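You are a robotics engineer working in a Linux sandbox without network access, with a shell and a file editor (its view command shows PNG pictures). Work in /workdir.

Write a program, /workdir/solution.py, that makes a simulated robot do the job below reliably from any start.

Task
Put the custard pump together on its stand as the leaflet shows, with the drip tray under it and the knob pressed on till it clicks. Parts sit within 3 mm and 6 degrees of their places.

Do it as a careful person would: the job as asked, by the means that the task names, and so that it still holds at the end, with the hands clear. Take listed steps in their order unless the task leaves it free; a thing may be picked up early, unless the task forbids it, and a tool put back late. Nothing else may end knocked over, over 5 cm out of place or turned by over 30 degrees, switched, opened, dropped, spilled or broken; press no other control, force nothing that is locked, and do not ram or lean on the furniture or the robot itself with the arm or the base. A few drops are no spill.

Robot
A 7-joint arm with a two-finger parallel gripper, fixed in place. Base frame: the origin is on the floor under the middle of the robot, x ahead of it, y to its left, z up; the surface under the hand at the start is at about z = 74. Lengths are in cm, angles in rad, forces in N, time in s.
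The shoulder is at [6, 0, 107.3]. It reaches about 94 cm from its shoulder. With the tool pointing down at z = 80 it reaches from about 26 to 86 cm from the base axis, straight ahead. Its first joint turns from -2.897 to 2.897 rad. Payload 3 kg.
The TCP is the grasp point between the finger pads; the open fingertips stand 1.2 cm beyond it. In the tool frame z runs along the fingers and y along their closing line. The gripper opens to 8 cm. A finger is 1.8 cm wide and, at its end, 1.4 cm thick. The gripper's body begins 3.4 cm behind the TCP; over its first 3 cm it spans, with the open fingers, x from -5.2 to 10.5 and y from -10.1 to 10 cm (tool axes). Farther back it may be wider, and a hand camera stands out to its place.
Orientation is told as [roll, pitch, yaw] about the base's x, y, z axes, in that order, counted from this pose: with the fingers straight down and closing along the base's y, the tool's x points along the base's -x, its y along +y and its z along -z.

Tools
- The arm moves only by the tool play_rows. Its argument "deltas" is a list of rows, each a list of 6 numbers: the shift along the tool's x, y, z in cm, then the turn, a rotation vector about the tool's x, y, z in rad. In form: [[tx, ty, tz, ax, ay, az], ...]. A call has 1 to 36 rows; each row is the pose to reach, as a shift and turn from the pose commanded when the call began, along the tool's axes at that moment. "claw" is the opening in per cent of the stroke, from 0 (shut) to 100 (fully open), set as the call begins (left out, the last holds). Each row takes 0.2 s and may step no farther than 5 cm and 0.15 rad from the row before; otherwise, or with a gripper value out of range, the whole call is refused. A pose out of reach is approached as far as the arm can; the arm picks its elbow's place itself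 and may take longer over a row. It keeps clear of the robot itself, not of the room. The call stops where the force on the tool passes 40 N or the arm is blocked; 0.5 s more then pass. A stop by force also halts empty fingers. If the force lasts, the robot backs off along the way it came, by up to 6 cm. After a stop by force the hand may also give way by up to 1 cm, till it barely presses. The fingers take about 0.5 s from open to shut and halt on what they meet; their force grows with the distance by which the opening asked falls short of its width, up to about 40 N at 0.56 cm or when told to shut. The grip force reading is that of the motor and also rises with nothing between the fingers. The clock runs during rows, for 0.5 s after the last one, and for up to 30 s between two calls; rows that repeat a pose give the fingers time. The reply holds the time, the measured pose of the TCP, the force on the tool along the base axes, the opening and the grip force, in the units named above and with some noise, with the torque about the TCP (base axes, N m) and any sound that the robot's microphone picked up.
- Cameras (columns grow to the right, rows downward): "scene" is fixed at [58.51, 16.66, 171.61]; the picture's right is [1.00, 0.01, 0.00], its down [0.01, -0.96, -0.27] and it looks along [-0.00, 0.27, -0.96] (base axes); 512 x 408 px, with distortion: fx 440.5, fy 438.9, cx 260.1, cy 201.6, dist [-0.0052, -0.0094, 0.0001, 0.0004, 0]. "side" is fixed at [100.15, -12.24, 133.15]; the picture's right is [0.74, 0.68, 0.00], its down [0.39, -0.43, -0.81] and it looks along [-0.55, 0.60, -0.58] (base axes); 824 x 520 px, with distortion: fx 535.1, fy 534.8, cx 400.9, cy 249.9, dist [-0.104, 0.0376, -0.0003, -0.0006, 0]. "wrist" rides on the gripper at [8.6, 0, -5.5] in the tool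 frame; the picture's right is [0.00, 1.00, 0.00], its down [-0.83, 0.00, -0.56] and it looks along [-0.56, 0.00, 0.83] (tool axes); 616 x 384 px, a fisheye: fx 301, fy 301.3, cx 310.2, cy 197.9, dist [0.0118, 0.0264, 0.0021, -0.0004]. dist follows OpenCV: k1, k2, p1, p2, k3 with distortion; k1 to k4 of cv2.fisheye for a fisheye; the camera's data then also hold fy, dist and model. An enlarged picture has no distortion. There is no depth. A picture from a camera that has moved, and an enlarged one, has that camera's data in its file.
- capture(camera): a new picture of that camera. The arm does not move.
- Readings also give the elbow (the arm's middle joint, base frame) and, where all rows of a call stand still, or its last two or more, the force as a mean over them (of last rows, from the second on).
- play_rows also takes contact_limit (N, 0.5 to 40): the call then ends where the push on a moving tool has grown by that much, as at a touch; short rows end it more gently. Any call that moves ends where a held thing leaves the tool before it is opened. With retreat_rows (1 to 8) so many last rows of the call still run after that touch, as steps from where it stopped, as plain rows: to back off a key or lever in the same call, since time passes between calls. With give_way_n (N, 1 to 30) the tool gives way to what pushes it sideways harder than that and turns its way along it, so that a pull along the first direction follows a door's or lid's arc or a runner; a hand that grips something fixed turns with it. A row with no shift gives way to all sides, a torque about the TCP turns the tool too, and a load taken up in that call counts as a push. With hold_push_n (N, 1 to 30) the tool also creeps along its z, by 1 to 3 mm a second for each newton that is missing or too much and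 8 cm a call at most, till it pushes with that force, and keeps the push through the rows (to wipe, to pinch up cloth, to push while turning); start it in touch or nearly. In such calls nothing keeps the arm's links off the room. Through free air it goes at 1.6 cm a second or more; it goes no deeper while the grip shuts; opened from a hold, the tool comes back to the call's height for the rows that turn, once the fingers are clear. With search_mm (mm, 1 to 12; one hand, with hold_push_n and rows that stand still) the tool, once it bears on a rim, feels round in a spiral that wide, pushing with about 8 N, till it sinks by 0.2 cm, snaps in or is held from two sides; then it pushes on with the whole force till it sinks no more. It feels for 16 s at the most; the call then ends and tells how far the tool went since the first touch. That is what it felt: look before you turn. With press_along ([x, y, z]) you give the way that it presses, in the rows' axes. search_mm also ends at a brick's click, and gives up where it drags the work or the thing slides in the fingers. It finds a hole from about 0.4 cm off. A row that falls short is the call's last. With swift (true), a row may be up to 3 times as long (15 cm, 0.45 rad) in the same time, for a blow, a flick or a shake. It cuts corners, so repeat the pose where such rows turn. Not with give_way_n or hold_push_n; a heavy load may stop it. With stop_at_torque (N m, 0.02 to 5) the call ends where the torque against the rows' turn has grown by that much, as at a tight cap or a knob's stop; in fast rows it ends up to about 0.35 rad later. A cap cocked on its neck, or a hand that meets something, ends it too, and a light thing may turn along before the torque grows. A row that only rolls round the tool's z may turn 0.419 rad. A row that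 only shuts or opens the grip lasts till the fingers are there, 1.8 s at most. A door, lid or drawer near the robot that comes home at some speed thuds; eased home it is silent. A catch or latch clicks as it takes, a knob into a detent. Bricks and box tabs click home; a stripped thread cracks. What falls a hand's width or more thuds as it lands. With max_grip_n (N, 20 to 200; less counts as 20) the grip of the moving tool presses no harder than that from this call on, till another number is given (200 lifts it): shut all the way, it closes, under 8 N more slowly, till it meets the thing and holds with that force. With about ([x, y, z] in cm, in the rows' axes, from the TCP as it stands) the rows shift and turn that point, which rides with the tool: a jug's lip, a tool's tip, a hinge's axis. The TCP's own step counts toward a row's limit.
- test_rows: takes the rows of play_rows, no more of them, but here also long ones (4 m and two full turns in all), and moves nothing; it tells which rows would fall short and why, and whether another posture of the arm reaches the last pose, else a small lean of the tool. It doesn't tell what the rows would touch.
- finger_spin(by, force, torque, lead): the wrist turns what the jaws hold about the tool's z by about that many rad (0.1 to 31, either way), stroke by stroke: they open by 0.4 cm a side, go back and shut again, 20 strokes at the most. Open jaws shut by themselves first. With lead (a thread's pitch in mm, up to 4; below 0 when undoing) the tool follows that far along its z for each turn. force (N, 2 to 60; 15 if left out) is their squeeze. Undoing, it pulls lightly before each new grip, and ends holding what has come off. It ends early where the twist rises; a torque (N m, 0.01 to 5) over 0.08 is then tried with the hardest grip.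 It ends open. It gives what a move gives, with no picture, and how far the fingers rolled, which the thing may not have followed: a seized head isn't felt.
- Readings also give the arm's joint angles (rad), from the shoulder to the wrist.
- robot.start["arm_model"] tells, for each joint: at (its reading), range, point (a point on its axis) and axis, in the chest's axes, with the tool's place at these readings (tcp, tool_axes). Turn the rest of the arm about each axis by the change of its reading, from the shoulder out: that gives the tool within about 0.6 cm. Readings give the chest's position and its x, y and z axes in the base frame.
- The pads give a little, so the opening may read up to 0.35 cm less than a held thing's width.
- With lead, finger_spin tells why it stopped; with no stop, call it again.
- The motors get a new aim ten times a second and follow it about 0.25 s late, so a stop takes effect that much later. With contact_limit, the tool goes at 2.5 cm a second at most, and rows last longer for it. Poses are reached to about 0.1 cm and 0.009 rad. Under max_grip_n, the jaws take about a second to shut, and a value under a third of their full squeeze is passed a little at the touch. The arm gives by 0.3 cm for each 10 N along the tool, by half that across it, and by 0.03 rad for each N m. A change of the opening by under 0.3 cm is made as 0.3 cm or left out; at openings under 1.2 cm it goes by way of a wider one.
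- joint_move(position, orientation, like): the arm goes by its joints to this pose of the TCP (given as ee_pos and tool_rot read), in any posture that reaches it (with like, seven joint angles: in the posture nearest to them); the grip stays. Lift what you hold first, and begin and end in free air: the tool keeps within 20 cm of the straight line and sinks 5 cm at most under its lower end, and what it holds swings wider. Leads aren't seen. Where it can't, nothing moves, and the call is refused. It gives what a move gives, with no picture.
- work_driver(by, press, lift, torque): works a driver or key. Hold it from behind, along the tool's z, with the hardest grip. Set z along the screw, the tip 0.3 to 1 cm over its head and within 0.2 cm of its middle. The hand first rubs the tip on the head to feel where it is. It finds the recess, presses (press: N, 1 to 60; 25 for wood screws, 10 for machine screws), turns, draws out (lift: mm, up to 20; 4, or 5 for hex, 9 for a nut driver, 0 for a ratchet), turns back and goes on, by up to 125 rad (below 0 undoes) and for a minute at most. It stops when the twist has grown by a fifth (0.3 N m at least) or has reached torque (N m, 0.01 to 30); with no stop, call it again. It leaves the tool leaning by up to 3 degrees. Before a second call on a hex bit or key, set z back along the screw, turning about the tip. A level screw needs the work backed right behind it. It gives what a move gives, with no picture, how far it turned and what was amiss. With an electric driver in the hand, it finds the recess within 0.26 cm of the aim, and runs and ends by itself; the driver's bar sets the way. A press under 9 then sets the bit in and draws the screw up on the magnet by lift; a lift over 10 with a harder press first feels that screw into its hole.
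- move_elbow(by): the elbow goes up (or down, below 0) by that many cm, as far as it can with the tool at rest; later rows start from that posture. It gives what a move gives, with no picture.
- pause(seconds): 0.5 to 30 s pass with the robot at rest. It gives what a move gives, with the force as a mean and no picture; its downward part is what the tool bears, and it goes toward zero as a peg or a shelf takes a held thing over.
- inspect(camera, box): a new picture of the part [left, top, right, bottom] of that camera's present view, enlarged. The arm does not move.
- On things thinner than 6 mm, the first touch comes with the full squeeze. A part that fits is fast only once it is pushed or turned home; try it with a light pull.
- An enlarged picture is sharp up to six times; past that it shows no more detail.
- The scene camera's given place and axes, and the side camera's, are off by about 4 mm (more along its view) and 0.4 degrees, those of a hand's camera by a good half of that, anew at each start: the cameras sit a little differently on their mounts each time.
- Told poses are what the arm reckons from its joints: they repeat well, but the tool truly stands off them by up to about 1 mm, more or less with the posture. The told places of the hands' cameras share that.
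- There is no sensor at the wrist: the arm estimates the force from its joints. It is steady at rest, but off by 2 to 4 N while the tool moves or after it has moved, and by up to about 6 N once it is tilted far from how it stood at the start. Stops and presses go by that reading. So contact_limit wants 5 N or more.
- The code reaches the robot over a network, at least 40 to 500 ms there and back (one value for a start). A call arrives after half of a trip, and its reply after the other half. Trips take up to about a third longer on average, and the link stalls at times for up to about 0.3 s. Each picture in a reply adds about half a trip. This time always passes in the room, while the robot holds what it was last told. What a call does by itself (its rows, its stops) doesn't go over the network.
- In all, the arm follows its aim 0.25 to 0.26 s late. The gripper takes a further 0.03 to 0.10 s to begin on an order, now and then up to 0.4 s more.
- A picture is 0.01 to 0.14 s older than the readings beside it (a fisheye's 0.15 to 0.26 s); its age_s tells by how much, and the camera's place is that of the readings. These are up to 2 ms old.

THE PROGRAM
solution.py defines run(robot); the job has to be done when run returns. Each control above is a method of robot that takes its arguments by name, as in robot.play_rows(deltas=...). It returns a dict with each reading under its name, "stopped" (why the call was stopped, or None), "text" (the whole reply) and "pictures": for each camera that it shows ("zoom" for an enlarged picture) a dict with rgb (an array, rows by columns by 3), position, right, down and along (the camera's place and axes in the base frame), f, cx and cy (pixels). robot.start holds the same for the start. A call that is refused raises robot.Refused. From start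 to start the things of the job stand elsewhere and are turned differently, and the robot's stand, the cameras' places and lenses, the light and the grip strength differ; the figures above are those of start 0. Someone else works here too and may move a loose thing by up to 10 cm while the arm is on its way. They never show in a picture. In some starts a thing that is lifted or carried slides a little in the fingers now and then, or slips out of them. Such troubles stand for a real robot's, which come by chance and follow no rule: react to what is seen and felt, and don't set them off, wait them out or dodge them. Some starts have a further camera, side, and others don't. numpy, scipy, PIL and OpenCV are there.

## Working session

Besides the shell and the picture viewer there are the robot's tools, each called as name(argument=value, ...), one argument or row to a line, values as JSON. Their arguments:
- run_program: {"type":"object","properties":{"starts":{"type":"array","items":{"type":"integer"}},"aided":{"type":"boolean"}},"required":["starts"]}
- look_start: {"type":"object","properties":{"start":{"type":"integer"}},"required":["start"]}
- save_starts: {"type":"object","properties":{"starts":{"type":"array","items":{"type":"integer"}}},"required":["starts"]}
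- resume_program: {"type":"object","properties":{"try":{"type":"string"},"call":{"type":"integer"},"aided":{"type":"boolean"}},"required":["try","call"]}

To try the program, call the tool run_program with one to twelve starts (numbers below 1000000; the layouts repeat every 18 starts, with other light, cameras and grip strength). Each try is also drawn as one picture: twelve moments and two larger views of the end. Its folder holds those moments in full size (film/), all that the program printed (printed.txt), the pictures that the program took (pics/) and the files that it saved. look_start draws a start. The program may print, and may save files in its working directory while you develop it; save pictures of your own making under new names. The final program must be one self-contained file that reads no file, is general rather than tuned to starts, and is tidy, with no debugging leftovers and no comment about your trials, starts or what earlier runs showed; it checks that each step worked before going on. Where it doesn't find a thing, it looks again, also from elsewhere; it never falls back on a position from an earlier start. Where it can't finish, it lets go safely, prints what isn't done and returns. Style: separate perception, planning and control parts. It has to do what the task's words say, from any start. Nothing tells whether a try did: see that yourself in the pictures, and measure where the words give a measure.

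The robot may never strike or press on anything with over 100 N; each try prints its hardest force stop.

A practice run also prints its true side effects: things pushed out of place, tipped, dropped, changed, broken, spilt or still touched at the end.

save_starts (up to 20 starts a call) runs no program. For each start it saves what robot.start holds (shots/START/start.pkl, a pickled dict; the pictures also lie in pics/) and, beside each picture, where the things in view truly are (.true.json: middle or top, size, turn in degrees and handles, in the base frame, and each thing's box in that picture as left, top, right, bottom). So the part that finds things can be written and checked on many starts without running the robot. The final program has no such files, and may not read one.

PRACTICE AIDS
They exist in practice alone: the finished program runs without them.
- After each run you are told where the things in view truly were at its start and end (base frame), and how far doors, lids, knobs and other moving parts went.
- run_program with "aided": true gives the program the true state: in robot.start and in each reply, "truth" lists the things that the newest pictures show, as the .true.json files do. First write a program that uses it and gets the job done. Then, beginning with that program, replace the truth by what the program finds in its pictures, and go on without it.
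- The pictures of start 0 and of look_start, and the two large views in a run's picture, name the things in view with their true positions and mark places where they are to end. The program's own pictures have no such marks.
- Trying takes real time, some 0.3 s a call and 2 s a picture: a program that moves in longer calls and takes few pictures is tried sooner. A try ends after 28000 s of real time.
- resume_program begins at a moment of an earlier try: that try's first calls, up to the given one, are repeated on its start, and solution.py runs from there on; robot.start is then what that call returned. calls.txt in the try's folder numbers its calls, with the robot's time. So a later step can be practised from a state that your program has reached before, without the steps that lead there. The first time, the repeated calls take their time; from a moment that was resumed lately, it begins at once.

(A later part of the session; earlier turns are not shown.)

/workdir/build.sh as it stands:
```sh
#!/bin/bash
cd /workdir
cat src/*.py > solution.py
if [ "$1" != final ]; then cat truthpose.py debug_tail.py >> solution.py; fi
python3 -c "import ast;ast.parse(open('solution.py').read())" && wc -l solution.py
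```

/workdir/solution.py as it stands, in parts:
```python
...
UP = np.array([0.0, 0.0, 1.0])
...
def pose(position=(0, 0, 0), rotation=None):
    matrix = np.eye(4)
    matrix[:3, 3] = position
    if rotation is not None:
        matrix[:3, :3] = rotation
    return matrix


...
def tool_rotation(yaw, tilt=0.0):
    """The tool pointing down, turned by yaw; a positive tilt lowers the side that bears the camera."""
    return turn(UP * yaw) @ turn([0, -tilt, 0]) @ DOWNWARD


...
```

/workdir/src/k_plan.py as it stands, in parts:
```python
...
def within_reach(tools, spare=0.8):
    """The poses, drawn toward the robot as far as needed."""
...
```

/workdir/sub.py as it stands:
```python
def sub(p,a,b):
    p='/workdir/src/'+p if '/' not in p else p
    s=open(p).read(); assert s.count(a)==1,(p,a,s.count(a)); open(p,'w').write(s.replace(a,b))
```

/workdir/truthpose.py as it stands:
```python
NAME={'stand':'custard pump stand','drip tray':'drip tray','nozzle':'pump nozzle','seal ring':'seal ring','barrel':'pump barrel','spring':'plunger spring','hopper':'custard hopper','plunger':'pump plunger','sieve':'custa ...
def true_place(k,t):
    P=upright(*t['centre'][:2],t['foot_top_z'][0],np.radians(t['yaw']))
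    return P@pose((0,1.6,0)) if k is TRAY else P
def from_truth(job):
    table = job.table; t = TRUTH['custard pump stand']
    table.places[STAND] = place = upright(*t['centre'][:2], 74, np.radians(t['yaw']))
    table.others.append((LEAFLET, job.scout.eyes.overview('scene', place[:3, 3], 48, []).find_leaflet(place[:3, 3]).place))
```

```bash
cd /workdir && ./build.sh final; python3 /tmp/lint.py; awk 'length>120 {print FILENAME": "FNR": "$0}' src/*.py; grep -n "open(\|pickle\|truth\|print(" solution.py
```

```text
2641 solution.py
unused local edges eye
unused local edges eye
unused local edges spacing
undefined top x
undefined top y
undefined top height
2619 print(f"Looking again: {trouble}.")
2630 print(f"While withdrawing: {trouble}.")
2638 print(f"Stopping: {reason}.")
2641 print(f"Not done: fitting the {', '.join(left)}." if left else "The pump is assembled and the knob has clicked
blank runs [] []
src/k_plan.py: 177:         tools = within_reach([pose(over + lift * UP, tool_rotation(yaw)) @ pose((back, 0, 0)) for lift in (0, 4, 8, 13)])
2619:                print(f"Looking again: {trouble}.")
2630:                print(f"While withdrawing: {trouble}.")
2638:        print(f"Stopping: {reason}.")
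2641:    print(f"Not done: fitting the {', '.join(left)}." if left else "The pump is assembled and the knob has clicked.")
```

```bash
cd /workdir && cat src/p_job.py src/m_arm.py
```

```text
# ======================================================================================
# Control: the job, step by step
# ======================================================================================

class Job:
    """Fits one part after another; after any trouble it frees the hand and looks again."""

    PATIENCE = 12
    TAMPING = {RING: 2.7, KNOB: 0.0}
    PROBES = 0.15 * np.array([(0, 0), (1, 0), (-1, 0), (0, 1), (0, -1)])

    def __init__(self, robot):
        self.troubles = (Trouble, robot.Refused, np.linalg.LinAlgError, cv2.error)
        self.arm = Arm(robot)
        self.scout = Scout(robot, self.arm)
        self.table = self.scout.table
        self.handled = None
        self.moves, self.setbacks = Counter(), Counter()

    def pick(self, kind, onward):
        """Takes a part in the way that suits what follows. A tray that it lies against has to be checked anew."""
        arm, table, self.handled = self.arm, self.table, kind
        choice = grasp(table, kind, onward)
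        tools = planned(choice, f"the {kind.name} cannot be reached")
        hold, before = choice.load.hold, table.places[kind]
        arm.set_opening(hold.opening)
        arm.travel(table, tools[0])
        self.scout.look_at(kind)
        self.scout.check_neighbours(kind)
        place, on_pump = table.places[kind], table.on_pump(kind)
        turning = kind is TRAY or not is_upright(place)
        above, grip = (place @ inverse(before) if turning else pose((place - before)[:3, 3])) @ tools[[0, -1]]
        if not on_pump and TRAY in table.fitted and table.touches_tray(kind):
            table.fitted.remove(TRAY)
        arm.move([blend(above, grip, 0.36)], 1.5)
        reached = arm.feel(shifted(grip, arm.lag())) < 0.25
        if reached:
            arm.grip(hold.squeeze_to)
        if not reached or abs(arm.width - hold.width) > 0.3:
            if reached:
                arm.set_opening(max(hold.opening, arm.width + 0.4))
            arm.move([above], 1.5)
            raise Trouble(f"the fingers did not {'close on' if reached else 'get down to'} the {kind.name}")
        missed = inverse(arm.tool) @ grip
        missed = pose(missed[:3, 3] * [1, 0, 1], turn(turn_vector(missed) * [0, 1, 0]))
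        end = max(ends(kind, table.places.pop(kind)), key=lambda end: end[:, 2] @ (grip @ choice.load.place)[:, 2])
        arm.load = Load(kind, hold, missed @ inverse(grip) @ end, () if on_pump or lean(place) > 0.01 else (place,))
        arm.clicked = False
        self.scout.examined.discard(kind)
        self.scout.check_load()
        arm.move(way_out(table, arm.load, arm.aim, on_pump), 0.8)
        self.scout.check_neighbours(kind)

    def let_go(self, place):
        """Opens the fingers round a part that should now be at a place."""
        load, self.arm.load = self.arm.load, None
        self.table.places[load.kind] = place
        self.arm.set_opening(max(load.hold.opening, self.arm.width + 0.4))

    def put_down(self, tools):
        arm = self.arm
        arm.travel(self.table, tools[0])
        arm.feel(shifted(tools[-1], (0.03 - SHORT) * UP), 0.3)
        self.let_go(arm.tool @ arm.load.place)
        arm.move(tools[:1], 1.0)
        arm.rise(LOOK_HEIGHT - HOVER)

    def put_aside(self, kind, spot):
        """Moves a part to a spot on the table; the tray takes along what has fallen into it."""
        arm, table, message = self.arm, self.table, f"the {kind.name} cannot be put down as it is held"
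        strays = table.in_tray() if kind is TRAY else {}
        table.places = {other: place for other, place in table.places.items() if other not in strays}
        table.fitted = [other for other in table.fitted if other is not kind]
        self.pick(kind, lambda rest, load: way_down(rest, load, spot))
        arm.travel(table, within_reach([shifted(planned(way_down(table, arm.load, spot), message)[0], HOVER * UP)])[0])
        self.scout.check_load()
        self.scout.check_neighbours(kind)
        self.put_down(planned(way_down(table, arm.load, spot), message))
        if lean(spot) < 0.01:
            table.places[kind] = spot
            self.scout.look_at(kind)
        else:
            self.scout.survey(kind)
        for stray, inside in strays.items():
            table.places[stray] = table.places[TRAY] @ inside
            self.scout.examined.add(TRAY)
            self.scout.survey(stray)

    def sight(self, kind):
        """Brings the held part near its seat, measures both and gives the way in."""
        arm, table = self.arm, self.table
        message = f"the {kind.name} cannot be put in as it is held"
        hover = planned(way_in(table, arm.load), message)[0]
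        if kind is TRAY:
            points = carry(table.places[STAND], skeleton(STAND.shape)[::8])
        else:
            points = np.array([carry(place, [2.0, 0, 0]) for place in spun(pose(table.mouth(kind)), 12)])
        arm.travel(table, sighting_pose(table, arm.load, arm.opening, hover, self.scout.eyes.hand_lens, points))
        self.scout.check_load()
        self.scout.measure_base(kind)
        self.scout.check_neighbours(table.base_of(kind))
        return planned(way_in(table, arm.load), message)

    def slide_in(self, way):
        """Slides the tray between the rails; False if it had to be taken back."""
        arm = self.arm
        arm.travel(self.table, way[0])
        arm.move([shifted(way[1], 0.5 * UP)], 1.0)
        trim, across = arm.lag(), self.table.places[STAND][:3, 0]
        for count, (before, tool) in enumerate(zip(way, way[1:]), 1):
            lowering = before[2, 3] > tool[2, 3] + 0.5
            for aside in (0, 0.25, -0.25, 0.5, -0.5) if lowering else (0,):
                if aside:
                    arm.move([shifted(tool, trim + aside * across + UP)], 0.8)
                if arm.feel(shifted(tool, trim + aside * across), 0.35) < (0.2 if lowering else 0.35):
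                    trim = trim + aside * across
                    break
            else:
                arm.move(way[:count][::-1], 1.0)
                return False
        return True

    def lower_in(self, kind, way):
        """Lowers a round part over or into its base; False if it had to be taken back."""
        arm, seat = self.arm, kind.seat
        aside = (self.table.mouth(kind) - self.table.seat(kind)[:3, 3]) * [1, 1, 0]
        over = shifted(way[-1], aside + (seat.travel - seat.drop) * UP)
        arm.travel(self.table, shifted(over, HOVER * UP))
        arm.move([shifted(over, 0.6 * UP)], 1.0)
        trim, depth = arm.lag(), 0.45 if kind is RING else 0.7
        for count, probe in enumerate(self.PROBES @ over[:3, :2].T * [1, 1, 0]):
            if count:
                arm.move([shifted(arm.aim, 0.4 * UP), shifted(over, trim + probe + 0.3 * UP)], 0.4)
            if arm.feel(shifted(over, trim + probe - depth * UP), 0.2) < 0.3:
                if kind is KNOB:
                    arm.press_until_click()
                elif kind is RING:
                    arm.stop_pressing()
                if kind in (RING, KNOB) or arm.feel(shifted(way[-1], trim + probe), 0.3) < 0.3:
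                    return True
                break
        arm.rise(over[2, 3] + HOVER - arm.aim[2, 3], 0.8)
        return False

    def tamp(self, kind):
        """Pushes a part the rest of its way with the fingertips."""
        arm, opening = self.arm, self.TAMPING[kind]
        tools = planned(way_onto(self.table, kind, opening), f"the {kind.name} cannot be pushed home")
        arm.set_opening(opening)
        arm.travel(self.table, tools[0])
        arm.feel(tools[-1], 0.3)
        if kind is KNOB:
            arm.press_until_click()
        arm.move(tools[:1], 1.5)
        arm.set_opening(kind.hold.opening)

    def settle(self, kind):
        """Counts a part as fitted if it is seen to be home, or can be pushed there."""
        home = self.scout.seated(kind)
        stuck = kind is RING and not home and kind in self.table.places
        if stuck or (kind is KNOB and home and not self.arm.clicked):
            self.tamp(kind)
            home = self.scout.seated(kind)
        if home and (kind is not KNOB or self.arm.clicked):
            self.table.fitted.append(kind)
            self.arm.clicked = False
        return kind in self.table.fitted

    def fit(self, kind):
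        self.pick(kind, way_in)
        for _ in range(3):
            way = self.sight(kind)
            if self.slide_in(way) if kind is TRAY else self.lower_in(kind, way):
                self.let_go(self.table.seat(kind))
                self.arm.rise(LOOK_HEIGHT + kind.seat.travel * (kind.seat.onto == "plunger") / 2)
                if not self.settle(kind):
                    raise Trouble(f"the {kind.name} is not home")
                return
        raise Trouble(f"the {kind.name} met something on its way in")

    def already_home(self, kind):
        """Looks whether a part that is on the pump, or nowhere to be seen, sits in its seat.

        A missing part may also have gone with its base. A knob that has clicked is never pulled off again.
        """
        if kind in self.table.places and not self.table.on_pump(kind):
            return False
        table = self.table.doubting(kind)
        for tool in viewing_poses(table, kind, table.seat(kind)[:3, 3], self.arm.opening, self.scout.eyes.hand_lens):
            self.arm.travel(table, tool)
            if self.settle(kind):
                return True
        if kind is KNOB and self.arm.clicked:
            raise Impasse("the knob has clicked, but is not seen to be home")
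        if kind not in self.table.places:
            self.handled = self.table.base_of(kind)
            self.scout.measure_base(kind)
        return False

    def advance(self):
        """Takes the next step."""
        kind = self.table.next_part()
        if not self.scout.calibrated:
            self.scout.calibrate()
            return
        self.handled = kind
        if self.already_home(kind):
            return
        bearable = AWKWARD + 2 * self.moves[kind]
        if kind not in self.table.places:
            self.scout.survey(kind)
            if kind not in self.table.places:
                raise Impasse(f"the {kind.name} is nowhere to be seen")
        elif self.moves[kind] < self.PATIENCE and (move := preparation(self.table, kind, bearable)):
            self.moves[kind] += 1
            self.put_aside(*move)
        else:
            self.fit(kind)

    def free_hand(self):
        """Puts down what the hand still holds, or notes where it was lost, and rises."""
        arm, table = self.arm, self.table
        if arm.holding():
            self.put_down(planned(way_to_rest(table, arm.load, arm.tool), "there is no room to put a part down"))
        elif arm.load is not None:
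            self.let_go(upright(*(arm.tool @ arm.load.place)[:2, 3], table.level))
            arm.rise(5)

    def let_down(self):
        """Lowers what the hand holds until it bears on something, and opens the fingers."""
        arm = self.arm
        if arm.load is not None:
            arm.feel(shifted(arm.aim, (self.table.level - lowest(arm.load.kind.shape, arm.aim @ arm.load.place)) * UP))
            self.let_go(arm.tool @ arm.load.place)

    def assemble(self):
        self.scout.find_stand()
        unsure = True
        while len(self.table.fitted) < len(STEPS):
            try:
                if unsure:
                    self.free_hand()
                    self.scout.survey(self.handled)
                    unsure = False
                self.advance()
            except self.troubles as trouble:
                self.setbacks[self.table.next_part()] += getattr(trouble, "weight", 2)
                if self.setbacks[self.table.next_part()] > self.PATIENCE:
                    raise Impasse(trouble) from trouble
                print(f"Looking again: {trouble}.")
                unsure = True

    def withdraw(self):
        """Leaves the hand empty and clear of everything."""
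        for release in (self.free_hand, self.free_hand, self.let_down):
            try:
                release()
                self.arm.rise(6)
                return
            except self.troubles as trouble:
                print(f"While withdrawing: {trouble}.")


def run(robot):
    job = Job(robot)
    try:
        job.assemble()
    except (Impasse, *job.troubles) as reason:
        print(f"Stopping: {reason}.")
    job.withdraw()
    left = [kind.name for kind in STEPS if kind not in job.table.fitted]
    print(f"Not done: fitting the {', '.join(left)}." if left else "The pump is assembled and the knob has clicked.")


# ======================================================================================
# Control: the arm and its gripper
# ======================================================================================

class Arm:
    """Moves the tool through poses given in the base frame."""

    ROW_TURN = 0.1
    ROWS = 28

    def __init__(self, robot):
        self.robot, self.opening, self.load, self.clicked = robot, STROKE, None, False
        self._note(robot.start)
        self.aim = self.tool

    def _note(self, reply):
        self.reply, self.width = reply, reply["gripper_width"]
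        self.tool = pose(reply["ee_pos"], Rotation.from_euler("xyz", reply["tool_rot"]).as_matrix() @ DOWNWARD)
        self.clicked |= any(line.startswith("heard") and ("snap" in line or "click" in line)
                            for line in reply["text"].splitlines())

    def _halt(self):
        reason = self.reply["stopped"] or "out of reach"
        return Trouble(f"the arm stopped on its way ({reason})", weight=6 if "force" in reason else 2)

    def lag(self):
        """By how much the tool stands beside its aim; added to the next aim, it makes up for that."""
        return (self.aim - self.tool)[:3, 3] * [1, 1, 0]

    def holding(self):
        load = self.load
        return load is not None and not load.lost and self.width > max(0.5 * load.hold.width, 0.12) - 0.05

    def play(self, tools, **options):
        """Plays one row for each pose; tells whether the last was reached without a stop."""
        rows = [np.r_[step[:3, 3], turn_vector(step)].tolist() for step in inverse(self.aim) @ np.array(tools)]
        self._note(self.robot.play_rows(deltas=rows, **options))
        distance, angle = gap(tools[-1], self.tool)
        ended = self.reply["stopped"] or "out of reach" in self.reply["text"]
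        self.aim = self.tool if ended else tools[-1]
        if self.load is not None and "left the tool" in (self.reply["stopped"] or ""):
            self.load.lost = True
            raise Trouble(f"the {self.load.kind.name} has slipped out of the fingers")
        return not ended and distance < 1.0 and angle < 0.06

    def follow(self, tools, stride=3.5, **options):
        """Goes through the poses at `stride` a row, easing in and out; False if something stopped it."""
        tools = [self.aim, *tools]
        sizes = [max(distance / stride, angle / self.ROW_TURN, 1e-6) for distance, angle in map(gap, tools, tools[1:])]
        marks = np.r_[0, np.cumsum(sizes)]
        ends = np.linspace(0, marks[-1], int(marks[-1] / self.ROWS) + 2)
        for begin, end in zip(ends, ends[1:]):
            count = int(end - begin) + (3 if stride > 1 else 1)
            speeds = np.minimum(np.minimum(np.arange(1, count + 1), np.arange(count, 0, -1)), 3 if stride > 1 else 1)
            spots = np.interp(begin + (end - begin) * np.cumsum(speeds) / speeds.sum(), marks, np.arange(len(marks)))
            indices = np.minimum(np.int32(spots), len(tools) - 2)
            rows = [blend(tools[index], tools[index + 1], spot - index) for index, spot in zip(indices, spots)]
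            if not self.play(rows + rows[-1:], **options):
                return False
        return True

    def move(self, tools, stride=3.5):
        if not self.follow(tools, stride):
            raise self._halt()

    def feel(self, goal, stride=0.45, limit=7):
        """Moves slowly toward a pose until it is there or held up; tells by how much it fell short."""
        way, short = unit((goal - self.aim)[:3, 3]), np.inf
        while True:
            unstopped = self.follow([goal], stride, contact_limit=limit)
            before, short = short, (goal - self.tool)[:3, 3] @ way
            if unstopped or short < 0.12 or before - short < 0.12:
                return short

    def press_until_click(self):
        """Presses down, harder each time, until a click has been heard."""
        for force in (20, 30, 36):
            if not self.clicked:
                self.follow([shifted(self.aim, -2.4 * UP)], 0.15, contact_limit=force)

    def stop_pressing(self):
        self.rise(max(self.tool[2, 3] - self.aim[2, 3], 0) + 0.04, 0.3)

    def rise(self, height, stride=1.5):
        self.move(within_reach([shifted(self.aim, height * UP)], min(0.8, Posture(self.aim[None]).spare[0])), stride)

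    def set_opening(self, opening):
        self.opening = min(opening, STROKE)
        self.play([self.aim], claw=100 * self.opening / STROKE)

    def grip(self, opening):
        """Shuts the fingers; a soft part, which is not squeezed fully, gets time to spring back."""
        self.play([self.aim] * (6 if opening else 1), claw=100 * opening / STROKE)
        self.opening = self.width

    def swing(self, tools):
        """Goes along the poses by the joints, in short moves that each end with the elbow on top."""
        joints = Posture(np.array([self.aim, *tools])).joints
        bent = np.r_[0, np.cumsum(np.abs(np.diff(joints[:, 1:6], axis=0)).max(axis=1))]
        stops = np.searchsorted(bent, np.linspace(0, bent[-1], int(bent[-1] / 0.45) + 2)[1:-1])
        drifted = [0] if abs(self.reply["joint angles"][2]) > 0.45 else []
        done = 0
        for index in [*drifted, *stops, len(tools)]:
            goal = tools[index - 1] if index else self.aim
            try:
                self._note(self.robot.joint_move(
                    position=goal[:3, 3].tolist(), like=joints[index].tolist(),
                    orientation=Rotation.from_matrix(goal[:3, :3] @ DOWNWARD).as_euler("xyz").tolist()))
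                self.aim = self.tool
            except self.robot.Refused:
                self.move([*tools[done:index], goal])
            if self.reply["stopped"]:
                raise self._halt()
            done = index

    def travel(self, table, goal):
        """Goes to a pose by a clear route; with a load, smoothly all the way."""
        up, across, down = route(table, self.aim, goal, self.opening, self.load)
        if self.load is not None or len(across) < 5:
            self.move([*up, *across, *down])
            return
        if len(up) > 1:
            self.move(up)
        self.swing(across)
        if len(down) > 1:
            self.move(down)
```

```bash
cd /workdir && python3 - <<'E'
from sub import sub
sub('k_plan.py','''        tools = within_reach([pose(over + lift * UP, tool_rotation(yaw)) @ pose((back, 0, 0)) for lift in (0, 4, 8, 13)])
''','''        tools = within_reach([pose(over, tool_rotation(yaw)) @ pose((back, 0, -lift)) for lift in (0, 4, 8, 13)])
''')
E
grep -n "def tool_rotation" -A5 src/*.py; ./build.sh final; awk 'length>120' solution.py; cp solution.py final_067.py; rm -rf src_067; cp -r src src_067
```

```text
src/c_robot.py:99:def tool_rotation(yaw, tilt=0.0):
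src/c_robot.py-100-    """The tool pointing down, turned by yaw; a positive tilt lowers the side that bears the camera."""
src/c_robot.py-101-    return turn(UP * yaw) @ turn([0, -tilt, 0]) @ DOWNWARD
2641 solution.py
```

run_program(
  starts=[108,109,110,111,112,113,114,115,116,117,118,119],
)

```text
start 108: the program ran to its end; ended at 781 s after 388 calls; force stops 0; side effects: none; picture: runs/067_start108/film.png
truly, at the start (base frame, cm): custard pump stand middle [51.3, 35.2, 77.8], turned -54.0 degrees; drip tray middle [66.1, 18.0, 74.9], turned 47.0 degrees; pump nozzle middle [60.6, 48.2, 76.4], turned 175.0 degrees; seal ring middle [60.5, 12.2, 74.4], turned 54.0 degrees; pump barrel middle [76.7, 24.2, 76.6], turned 83.0 degrees; plunger spring middle [40.9, 28.0, 75.3], turned 61.0 degrees; custard hopper middle [49.0, 58.6, 77.6], turned -26.0 degrees; pump plunger middle [74.7, 34.2, 80.1], turned -45.0 degrees; custard sieve middle [29.8, 57.0, 75.0], turned -117.0 degrees; hopper lid middle [38.0, 44.7, 75.3], turned -53.0 degrees; plunger knob middle [68.8, 26.8, 75.3], turned -26.0 degrees; tartlet middle [73.8, 5.2, 75.5], turned 135.0 degrees; tartlet middle [79.8, 11.2, 75.5], turned -175.0 degrees
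truly, at the end (base frame, cm): custard pump stand middle [51.3, 35.2, 77.8], turned -54.0 degrees; drip tray middle [48.4, 33.3, 76.4], turned -54.0 degrees; seal ring middle [49.7, 34.1, 82.0], turned -99.0 degrees; custard hopper middle [49.7, 34.1, 89.8], turned -40.0 degrees; custard sieve middle [49.7, 34.2, 91.9], turned -130.0 degrees; hopper lid middle [49.8, 34.2, 94.1], turned -65.0 degrees; plunger knob middle [49.7, 34.1, 97.9], turned 34.0 degrees; pump parts holder middle [72.7, 36.1, 75.1], turned -45.0 degrees
truly, parts that move: pink tart box inner wall turns from 90 (shut) to 0 (open) degrees: -0 at the start, -0 to -0 on the way, -0 at the end; pink tart box wall top turns from 90 (shut) to 0 (open) degrees: -0 at the start, -0 to -0 on the way, -0 at the end
Looking again: the seal ring has slipped out of the fingers.
Looking again: the lid is not as it was.
The pump is assembled and the knob has clicked.

start 109: the program ran to its end; ended at 456 s after 285 calls; force stops 0; side effects: none; picture: runs/067_start109/film.png
truly, at the start (base frame, cm): custard pump stand middle [58.8, 44.6, 77.8], turned -45.0 degrees; drip tray middle [48.2, 29.8, 74.9], turned -65.0 degrees; pump nozzle middle [49.0, 50.4, 76.4], turned -123.0 degrees; seal ring middle [62.2, 25.5, 74.4], turned -151.0 degrees; pump barrel middle [83.4, 30.3, 76.6], turned 99.0 degrees; plunger spring middle [62.5, 16.6, 75.3], turned 162.0 degrees; custard hopper middle [43.6, 59.8, 77.6], turned -59.0 degrees; pump plunger middle [70.6, 31.3, 80.1], turned -40.0 degrees; custard sieve middle [27.2, 54.1, 75.0], turned -74.0 degrees; hopper lid middle [37.4, 40.5, 75.3], turned -93.0 degrees; plunger knob middle [68.5, 21.3, 75.3], turned -179.0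 degrees
truly, at the end (base frame, cm): custard pump stand middle [58.8, 44.6, 77.8], turned -45.0 degrees; drip tray middle [56.3, 42.0, 76.4], turned -45.0 degrees; seal ring middle [57.4, 43.2, 82.0], turned -138.0 degrees; pump barrel middle [57.4, 43.1, 85.0], turned 113.0 degrees; custard hopper middle [57.5, 43.1, 89.8], turned -94.0 degrees; pump plunger middle [57.4, 43.0, 92.0], turned -14.0 degrees; custard sieve middle [57.4, 43.1, 91.9], turned -104.0 degrees; hopper lid middle [57.4, 43.1, 94.1], turned -78.0 degrees; plunger knob middle [57.4, 43.0, 97.9], turned -149.0 degrees; custard pump leaflet middle [73.5, 59.9, 87.3], turned -44.0 degrees; pump parts holder middle [68.4, 33.1, 75.1], turned -40.0 degrees
Looking again: the hopper is not as it was.
The pump is assembled and the knob has clicked.

start 110: the program ran to its end; ended at 693 s after 367 calls; force stops 0; side effects: none; picture: runs/067_start110/film.png
truly, at the start (base frame, cm): custard pump stand middle [54.4, 48.7, 77.8], turned -45.0 degrees; drip tray middle [45.1, 35.7, 74.9], turned -153.0 degrees; pump nozzle middle [73.3, 25.2, 76.4], turned 132.0 degrees; seal ring middle [65.1, 19.1, 74.4], turned -163.0 degrees; pump barrel middle [35.3, 45.2, 76.6], turned 0.0 degrees; plunger spring middle [70.4, 41.9, 75.3], turned -24.0 degrees; custard hopper middle [45.1, 60.7, 77.6], turned -41.0 degrees; pump plunger middle [65.2, 34.0, 80.1], turned -22.0 degrees; custard sieve middle [35.4, 68.2, 75.0], turned 44.0 degrees; hopper lid middle [26.4, 53.5, 75.3], turned 171.0 degrees; plunger knob middle [55.6, 21.9, 75.3], turned 154.0 degrees; pump parts holder middle [62.6, 35.0, 75.1], turned -22.0 degrees
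truly, at the end (base frame, cm): custard pump stand middle [54.4, 48.7, 77.8], turned -45.0 degrees; drip tray middle [51.9, 46.2, 76.4], turned -45.0 degrees; seal ring middle [53.0, 47.3, 82.0], turned -148.0 degrees; pump barrel middle [52.9, 47.2, 85.0], turned -15.0 degrees; plunger spring middle [53.0, 47.3, 85.1], turned -8.0 degrees; custard hopper middle [52.9, 47.3, 89.8], turned -56.0 degrees; pump plunger middle [53.0, 47.2, 92.0], turned 0.0 degrees; custard sieve middle [53.0, 47.3, 91.9], turned 32.0 degrees; hopper lid middle [53.0, 47.3, 94.1], turned 141.0 degrees; plunger knob middle [53.0, 47.2, 98.0], turned 169.0 degrees; pump parts holder middle [62.6, 35.0, 75.1], turned -22.0 degrees; custard pump leaflet middle [70.8, 70.4, 87.3], turned -29.0 degrees
Looking again: the drip tray has slipped out of the fingers.
Looking again: the spring has slipped out of the fingers.
The pump is assembled and the knob has clicked.

start 111: the program ran to its end; ended at 571 s after 309 calls; force stops 0; side effects: none; picture: runs/067_start111/film.png
truly, at the start (base frame, cm): custard pump stand middle [63.0, 49.1, 77.8], turned -38.0 degrees; drip tray middle [52.9, 29.5, 74.9], turned 10.0 degrees; pump nozzle middle [59.7, 18.5, 76.4], turned -129.0 degrees; seal ring middle [64.9, 21.0, 74.4], turned -3.0 degrees; pump barrel middle [73.1, 23.8, 76.6], turned -122.0 degrees; plunger spring middle [88.5, 33.4, 75.3], turned -1.0 degrees; custard hopper middle [52.0, 64.3, 77.6], turned 157.0 degrees; pump plunger middle [80.5, 38.1, 80.1], turned -13.0 degrees; custard sieve middle [31.9, 61.5, 75.0], turned -54.0 degrees; hopper lid middle [40.4, 46.7, 75.3], turned 68.0 degrees; plunger knob middle [65.8, 35.4, 75.3], turned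 -48.0 degrees
truly, at the end (base frame, cm): custard pump stand middle [63.0, 49.1, 77.8], turned -38.0 degrees; drip tray middle [60.8, 46.3, 76.4], turned -38.0 degrees; pump nozzle middle [61.8, 47.5, 81.4], turned -99.0 degrees; seal ring middle [61.8, 47.5, 82.0], turned 30.0 degrees; pump barrel middle [61.8, 47.4, 85.0], turned -92.0 degrees; plunger spring middle [61.8, 47.4, 85.1], turned -104.0 degrees; custard hopper middle [61.8, 47.5, 89.8], turned 125.0 degrees; pump plunger middle [61.9, 47.5, 92.0], turned 1.0 degrees; custard sieve middle [61.9, 47.4, 91.9], turned -69.0 degrees; hopper lid middle [61.9, 47.4, 94.1], turned 83.0 degrees; plunger knob middle [61.9, 47.5, 97.9], turned -78.0 degrees; custard pump leaflet middle [85.3, 61.4, 87.3], turned -48.0 degrees; pump parts holder middle [77.8, 38.7, 75.1], turned -13.0 degrees
The pump is assembled and the knob has clicked.

start 112: the program ran to its end; ended at 492 s after 296 calls; force stops 0; side effects: none; picture: runs/067_start112/film.png
truly, at the start (base frame, cm): custard pump stand middle [29.0, 52.5, 77.8], turned 0.0 degrees; drip tray middle [50.0, 37.5, 74.9], turned 8.0 degrees; pump nozzle middle [48.7, 61.9, 76.4], turned 76.0 degrees; seal ring middle [58.5, 39.1, 74.4], turned 179.0 degrees; pump barrel middle [53.4, 49.6, 76.6], turned -155.0 degrees; plunger spring middle [39.5, 45.1, 75.3], turned -147.0 degrees; custard hopper middle [11.3, 41.7, 77.6], turned -83.0 degrees; pump plunger middle [47.3, 56.3, 80.1], turned 3.0 degrees; custard sieve middle [3.9, 67.5, 75.0], turned 132.0 degrees; hopper lid middle [27.4, 36.9, 75.3], turned -85.0 degrees; plunger knob middle [55.6, 58.8, 75.3], turned -130.0 degrees; pump parts holder middle [44.5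, 56.2, 75.1], turned 3.0 degrees
truly, at the end (base frame, cm): custard pump stand middle [29.0, 52.5, 77.8], turned 0.0 degrees; drip tray middle [29.1, 49.0, 76.4], turned 0.0 degrees; pump nozzle middle [29.0, 50.5, 81.4], turned 30.0 degrees; seal ring middle [29.0, 50.5, 82.0], turned 178.0 degrees; pump barrel middle [29.0, 50.5, 85.0], turned 175.0 degrees; plunger spring middle [28.9, 50.5, 85.1], turned -78.0 degrees; custard hopper middle [29.0, 50.5, 89.8], turned -98.0 degrees; pump plunger middle [29.0, 50.5, 92.0], turned 16.0 degrees; custard sieve middle [29.0, 50.5, 91.9], turned 104.0 degrees; hopper lid middle [29.1, 50.6, 94.1], turned -85.0 degrees; plunger knob middle [29.0, 50.5, 98.0], turned -115.0 degrees; pump parts holder middle [44.5, 56.2, 75.1], turned 3.0 degrees; custard pump leaflet middle [35.0, 80.1, 87.3], turned -15.0 degrees
The pump is assembled and the knob has clicked.

start 113: the program ran to its end; ended at 460 s after 265 calls; force stops 0; side effects: none; picture: runs/067_start113/film.png
truly, at the start (base frame, cm): custard pump stand middle [63.6, 35.3, 77.8], turned -45.0 degrees; drip tray middle [62.8, 8.4, 74.9], turned 40.0 degrees; pump nozzle middle [70.2, 24.5, 76.4], turned -136.0 degrees; seal ring middle [76.5, 8.9, 74.4], turned 7.0 degrees; pump barrel middle [68.5, 13.9, 76.6], turned -47.0 degrees; plunger spring middle [54.6, 19.4, 75.3], turned -117.0 degrees; custard hopper middle [52.5, 51.3, 77.6], turned 114.0 degrees; pump plunger middle [81.0, 28.8, 80.1], turned -33.0 degrees; custard sieve middle [34.0, 43.3, 75.0], turned 7.0 degrees; hopper lid middle [43.7, 30.1, 75.3], turned -73.0 degrees; plunger knob middle [73.7, 17.0, 75.3], turned -72.0 degrees
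truly, at the end (base frame, cm): custard pump stand middle [63.6, 35.3, 77.8], turned -45.0 degrees; drip tray middle [61.1, 32.8, 76.4], turned -45.0 degrees; pump nozzle middle [62.2, 33.9, 81.4], turned -90.0 degrees; seal ring middle [62.2, 33.9, 82.0], turned 36.0 degrees; pump barrel middle [62.2, 33.9, 85.0], turned -31.0 degrees; plunger spring middle [62.2, 33.9, 85.1], turned -94.0 degrees; custard hopper middle [62.3, 33.9, 89.8], turned 99.0 degrees; pump plunger middle [62.3, 33.9, 92.0], turned -28.0 degrees; custard sieve middle [62.3, 33.9, 91.9], turned -22.0 degrees; hopper lid middle [62.3, 33.9, 94.1], turned -83.0 degrees; plunger knob middle [62.3, 33.9, 97.9], turned -27.0 degrees; custard pump leaflet middle [83.2, 51.1, 87.3], turned -37.0 degrees; pump parts holder middle [78.6, 30.3, 75.1], turned -33.0 degrees
The pump is assembled and the knob has clicked.

start 114: the program ran to its end; ended at 4602 s after 1563 calls; force stops 0; side effects: cp barrel on the floor; picture: runs/067_start114/film.png
truly, at the start (base frame, cm): custard pump stand middle [59.9, 39.1, 77.8], turned -49.0 degrees; drip tray middle [35.7, 36.1, 74.9], turned 35.0 degrees; pump nozzle middle [44.4, 43.4, 76.4], turned 71.0 degrees; seal ring middle [65.9, 8.2, 74.4], turned 20.0 degrees; pump barrel middle [63.3, 15.4, 76.6], turned 105.0 degrees; plunger spring middle [60.2, 23.9, 75.3], turned 18.0 degrees; custard hopper middle [48.0, 59.8, 77.6], turned 134.0 degrees; pump plunger middle [75.7, 22.8, 80.1], turned -42.0 degrees; custard sieve middle [36.5, 54.3, 75.0], turned 45.0 degrees; hopper lid middle [46.3, 25.5, 75.3], turned -17.0 degrees; plunger knob middle [79.2, 32.4, 75.3], turned -14.0 degrees
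truly, at the end (base frame, cm): custard pump stand middle [60.5, 38.5, 77.8], turned -45.0 degrees; drip tray middle [58.1, 35.9, 76.4], turned -45.0 degrees; pump nozzle middle [59.0, 37.1, 81.4], turned 64.0 degrees; seal ring middle [59.0, 37.2, 82.0], turned -109.0 degrees; pump barrel middle [61.5, 3.8, 1.7], turned -25.0 degrees; plunger spring middle [60.2, 23.9, 75.3], turned 18.0 degrees; custard hopper middle [48.0, 59.8, 77.6], turned 134.0 degrees; pump plunger middle [75.7, 22.8, 80.1], turned -42.0 degrees; custard sieve middle [36.5, 54.3, 75.0], turned 45.0 degrees; hopper lid middle [36.1, 35.8, 75.3], turned -3.0 degrees; plunger knob middle [79.2, 32.4, 75.3], turned -14.0 degrees; pump parts holder middle [73.6, 24.6, 75.1], turned -42.0 degrees; custard pump leaflet middle [75.6, 58.3, 87.3], turned -47.0 degrees; tartlet middle [79.8, 4.1, 75.5], turned -175.0 degrees; tartlet middle [85.7, 10.0, 75.5], turned -125.0 degrees; narrow tray middle [82.7, 7.1, 74.4], turned -45.0 degrees
Looking again: the seal ring has slipped out of the fingers.
Looking again: the barrel has slipped out of the fingers.
Looking again: the barrel has slipped out of the fingers.
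Looking again: the fingers did not close on the barrel.
Looking again: the fingers did not close on the barrel.
Looking again: the barrel is not as it was.
Looking again: the fingers did not close on the barrel.
Looking again: the fingers did not close on the barrel.
Looking again: the barrel is not as it was.
Looking again: the fingers did not close on the barrel.
Looking again: the fingers did not close on the barrel.
Looking again: the barrel is not as it was.
Looking again: the fingers did not close on the barrel.
Looking again: the fingers did not close on the barrel.
Looking again: the barrel cannot be reached.
Looking again: the fingers did not close on the barrel.
Looking again: the barrel cannot be reached.
Looking again: the fingers did not close on the barrel.
Looking again: the fingers did not close on the barrel.
Looking again: the fingers did not close on the barrel.
Looking again: the fingers did not close on the barrel.
Stopping: the drip tray is not as it was.
Not done: fitting the drip tray, barrel, spring, hopper, plunger, sieve, lid, knob.

start 115: the program ran to its end; ended at 535 s after 320 calls; force stops 0; side effects: none; picture: runs/067_start115/film.png
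truly, at the start (base frame, cm): custard pump stand middle [56.3, 49.7, 77.8], turned 47.0 degrees; drip tray middle [60.3, 31.4, 74.9], turned -141.0 degrees; pump nozzle middle [77.9, 28.7, 76.4], turned -76.0 degrees; seal ring middle [66.4, 38.8, 74.4], turned -91.0 degrees; pump barrel middle [68.6, 22.1, 76.6], turned -9.0 degrees; plunger spring middle [44.1, 34.8, 75.3], turned 168.0 degrees; custard hopper middle [45.6, 61.2, 77.6], turned -51.0 degrees; pump plunger middle [78.1, 40.6, 80.1], turned -51.0 degrees; custard sieve middle [30.7, 67.4, 75.0], turned -154.0 degrees; hopper lid middle [35.4, 51.2, 75.3], turned 137.0 degrees; plunger knob middle [62.3, 58.9, 75.3], turned 139.0 degrees; pump parts holder middle [76.3, 42.7, 75.1], turned -51.0 degrees; tartlet middle [73.8, 12.3, 75.5], turned 135.0 degrees
truly, at the end (base frame, cm): custard pump stand middle [56.3, 49.7, 77.8], turned 47.0 degrees; drip tray middle [58.9, 47.1, 76.4], turned 47.0 degrees; seal ring middle [57.8, 48.3, 82.0], turned -41.0 degrees; pump barrel middle [57.7, 48.2, 85.0], turned 21.0 degrees; custard hopper middle [57.7, 48.3, 89.8], turned -67.0 degrees; pump plunger middle [57.7, 48.2, 92.0], turned -31.0 degrees; custard sieve middle [57.7, 48.3, 91.9], turned 179.0 degrees; hopper lid middle [57.8, 48.2, 94.1], turned 114.0 degrees; plunger knob middle [57.7, 48.2, 97.9], turned -34.0 degrees; custard pump leaflet middle [73.8, 71.9, 87.3], turned -33.0 degrees; pump parts holder middle [76.3, 42.7, 75.1], turned -51.0 degrees
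Looking again: the lid has slipped out of the fingers.
The pump is assembled and the knob has clicked.

start 116: the program ran to its end; ended at 469 s after 275 calls; force stops 0; side effects: none; picture: runs/067_start116/film.png
truly, at the start (base frame, cm): custard pump stand middle [59.7, 38.1, 77.8], turned -45.0 degrees; drip tray middle [56.8, 14.1, 74.9], turned 67.0 degrees; pump nozzle middle [45.4, 30.4, 76.4], turned 136.0 degrees; seal ring middle [64.2, 26.8, 74.4], turned -94.0 degrees; pump barrel middle [74.4, 12.3, 76.6], turned -113.0 degrees; plunger spring middle [41.4, 24.8, 75.3], turned -23.0 degrees; custard hopper middle [46.1, 56.9, 77.6], turned 119.0 degrees; pump plunger middle [77.6, 31.7, 80.1], turned -49.0 degrees; custard sieve middle [29.6, 51.3, 75.0], turned 17.0 degrees; hopper lid middle [37.9, 39.5, 75.3], turned -40.0 degrees; plunger knob middle [82.6, 26.1, 75.3], turned -80.0 degrees; tartlet middle [73.8, -1.8, 75.5], turned 135.0 degrees; tartlet middle [79.8, 4.1, 75.5], turned -175.0 degrees
truly, at the end (base frame, cm): custard pump stand middle [59.7, 38.1, 77.8], turned -45.0 degrees; drip tray middle [57.3, 35.6, 76.4], turned -45.0 degrees; pump nozzle middle [58.3, 36.6, 81.4], turned 121.0 degrees; seal ring middle [58.3, 36.6, 82.0], turned -47.0 degrees; pump barrel middle [58.3, 36.7, 85.0], turned -98.0 degrees; plunger spring middle [58.3, 36.6, 85.1], turned -20.0 degrees; custard hopper middle [58.3, 36.7, 89.8], turned 102.0 degrees; pump plunger middle [58.3, 36.7, 92.0], turned -46.0 degrees; custard sieve middle [58.3, 36.7, 91.9], turned -10.0 degrees; hopper lid middle [58.3, 36.7, 94.1], turned -55.0 degrees; plunger knob middle [58.3, 36.7, 97.9], turned -110.0 degrees; custard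 pump leaflet middle [83.1, 47.3, 87.3], turned -45.0 degrees; pump parts holder middle [75.8, 33.8, 75.1], turned -49.0 degrees
The pump is assembled and the knob has clicked.

start 117: the program ran to its end; ended at 480 s after 307 calls; force stops 0; side effects: none; picture: runs/067_start117/film.png
truly, at the start (base frame, cm): custard pump stand middle [60.1, 46.2, 77.8], turned -37.0 degrees; drip tray middle [58.1, 22.0, 74.9], turned 170.0 degrees; pump nozzle middle [73.0, 21.7, 76.4], turned 52.0 degrees; seal ring middle [64.8, 11.6, 74.4], turned 6.0 degrees; pump barrel middle [77.3, 25.0, 76.6], turned -91.0 degrees; plunger spring middle [77.4, 37.9, 75.3], turned 153.0 degrees; custard hopper middle [47.6, 59.9, 77.6], turned -49.0 degrees; pump plunger middle [72.6, 33.5, 80.1], turned -51.0 degrees; custard sieve middle [35.8, 53.3, 75.0], turned -138.0 degrees; hopper lid middle [44.2, 32.4, 75.3], turned -89.0 degrees; plunger knob middle [82.5, 31.8, 75.3], turned 94.0 degrees; tartlet middle [73.8, 5.2, 75.5], turned 135.0 degrees
truly, at the end (base frame, cm): custard pump stand middle [60.1, 46.2, 77.8], turned -37.0 degrees; drip tray middle [57.9, 43.3, 76.4], turned -37.0 degrees; pump nozzle middle [58.9, 44.6, 81.4], turned 52.0 degrees; seal ring middle [58.9, 44.6, 82.0], turned 37.0 degrees; pump barrel middle [58.9, 44.5, 85.0], turned -31.0 degrees; plunger spring middle [58.8, 44.5, 85.1], turned 166.0 degrees; custard hopper middle [58.9, 44.6, 89.8], turned -63.0 degrees; pump plunger middle [58.9, 44.6, 92.0], turned -32.0 degrees; custard sieve middle [58.9, 44.6, 91.9], turned -153.0 degrees; hopper lid middle [58.9, 44.6, 94.1], turned -89.0 degrees; plunger knob middle [58.9, 44.6, 97.9], turned 109.0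 degrees; custard pump leaflet middle [80.6, 58.5, 87.3], turned -50.0 degrees; pump parts holder middle [70.9, 35.6, 75.1], turned -51.0 degrees
The pump is assembled and the knob has clicked.

start 118: the program ran to its end; ended at 433 s after 293 calls; force stops 0; side effects: none; picture: runs/067_start118/film.png
truly, at the start (base frame, cm): custard pump stand middle [61.1, 39.0, 77.8], turned -136.0 degrees; drip tray middle [65.9, 18.7, 74.9], turned -110.0 degrees; pump nozzle middle [76.2, 33.7, 76.4], turned -131.0 degrees; seal ring middle [51.8, 17.8, 74.4], turned -147.0 degrees; pump barrel middle [85.7, 22.3, 76.6], turned -27.0 degrees; plunger spring middle [78.9, 11.0, 75.3], turned -142.0 degrees; custard hopper middle [46.4, 54.9, 77.6], turned -149.0 degrees; pump plunger middle [74.9, 26.1, 80.1], turned -35.0 degrees; custard sieve middle [31.9, 45.3, 75.0], turned -53.0 degrees; hopper lid middle [44.0, 36.6, 75.3], turned -42.0 degrees; plunger knob middle [73.4, 7.7, 75.3], turned 137.0 degrees
truly, at the end (base frame, cm): custard pump stand middle [61.1, 39.0, 77.8], turned -136.0 degrees; drip tray middle [58.6, 41.5, 76.4], turned -136.0 degrees; pump nozzle middle [59.8, 40.5, 81.4], turned -149.0 degrees; seal ring middle [59.8, 40.5, 82.0], turned -138.0 degrees; pump barrel middle [59.8, 40.5, 85.0], turned -12.0 degrees; custard hopper middle [59.7, 40.5, 89.8], turned -165.0 degrees; pump plunger middle [59.7, 40.4, 92.0], turned -30.0 degrees; custard sieve middle [59.8, 40.5, 91.9], turned -83.0 degrees; hopper lid middle [59.8, 40.5, 94.1], turned -57.0 degrees; plunger knob middle [59.8, 40.5, 98.0], turned 168.0 degrees; custard pump leaflet middle [73.0, 56.9, 87.3], turned -41.0 degrees; pump parts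 holder middle [72.6, 27.7, 75.1], turned -35.0 degrees
Looking again: the fingers did not close on the seal ring.
The pump is assembled and the knob has clicked.

start 119: the program ran to its end; ended at 764 s after 404 calls; force stops 1, the hardest at 40 N; side effects: none; picture: runs/067_start119/film.png
truly, at the start (base frame, cm): custard pump stand middle [53.4, 35.1, 77.8], turned -49.0 degrees; drip tray middle [42.7, 22.3, 74.9], turned -170.0 degrees; pump nozzle middle [74.5, 21.8, 76.4], turned -16.0 degrees; seal ring middle [51.9, 5.4, 74.4], turned 144.0 degrees; pump barrel middle [56.6, 9.7, 76.6], turned 7.0 degrees; plunger spring middle [62.5, 14.6, 75.3], turned 110.0 degrees; custard hopper middle [43.3, 45.7, 77.6], turned -43.0 degrees; pump plunger middle [71.3, 26.3, 80.1], turned -35.0 degrees; custard sieve middle [36.3, 61.7, 75.0], turned -101.0 degrees; hopper lid middle [24.2, 41.5, 75.3], turned -153.0 degrees; plunger knob middle [64.6, 5.5, 75.3], turned -139.0 degrees; pump parts holder middle [69.0, 27.9, 75.1], turned -35.0 degrees
truly, at the end (base frame, cm): custard pump stand middle [53.4, 35.1, 77.8], turned -49.0 degrees; drip tray middle [50.7, 32.9, 76.4], turned -49.0 degrees; seal ring middle [51.9, 33.8, 82.0], turned 164.0 degrees; pump barrel middle [52.0, 33.8, 85.0], turned 22.0 degrees; custard hopper middle [52.0, 33.8, 89.8], turned -57.0 degrees; pump plunger middle [52.0, 33.8, 92.0], turned -29.0 degrees; custard sieve middle [52.0, 33.8, 91.9], turned -126.0 degrees; hopper lid middle [52.0, 33.8, 94.1], turned -174.0 degrees; plunger knob middle [52.0, 33.8, 97.9], turned -110.0 degrees; custard pump leaflet middle [74.6, 51.7, 87.3], turned -33.0 degrees; pump parts holder middle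 [69.0, 27.9, 75.1], turned -35.0 degrees
truly, parts that move: pink tart box inner wall turns from 90 (shut) to 0 (open) degrees: -0 at the start, -0 to -0 on the way, -0 at the end
Looking again: the nozzle has slipped out of the fingers.
Looking again: the spring has slipped out of the fingers.
Looking again: the fingers did not close on the lid.
The pump is assembled and the knob has clicked.
```

```bash
cd /workdir; cmp solution.py final_067.py && echo same; ls runs/067_start114 runs/067_start114/film; wc -l runs/067_start114/calls.txt; head -3 runs/067_start114/calls.txt | cut -c1-250; grep -n -i "left the tool\|thud\|heard" runs/067_start114/calls.txt | cut -c1-250 | head -20; echo; grep -n -i "force\|left the tool" runs/067_start119/calls.txt | cut -c1-250 | head
```

```text
same
runs/067_start114:
calls.txt
film
film.png
pics
printed.txt
solution.py

runs/067_start114/film:
00_0s.png
01_231s.png
02_994s.png
03_1574s.png
04_1943s.png
05_2468s.png
06_2993s.png
07_3279s.png
08_3449s.png
09_3792s.png
10_4218s.png
11_4602s.png
1563 runs/067_start114/calls.txt
1 0.1 s capture
2 1.2 s inspect
3 2.2 s capture
```

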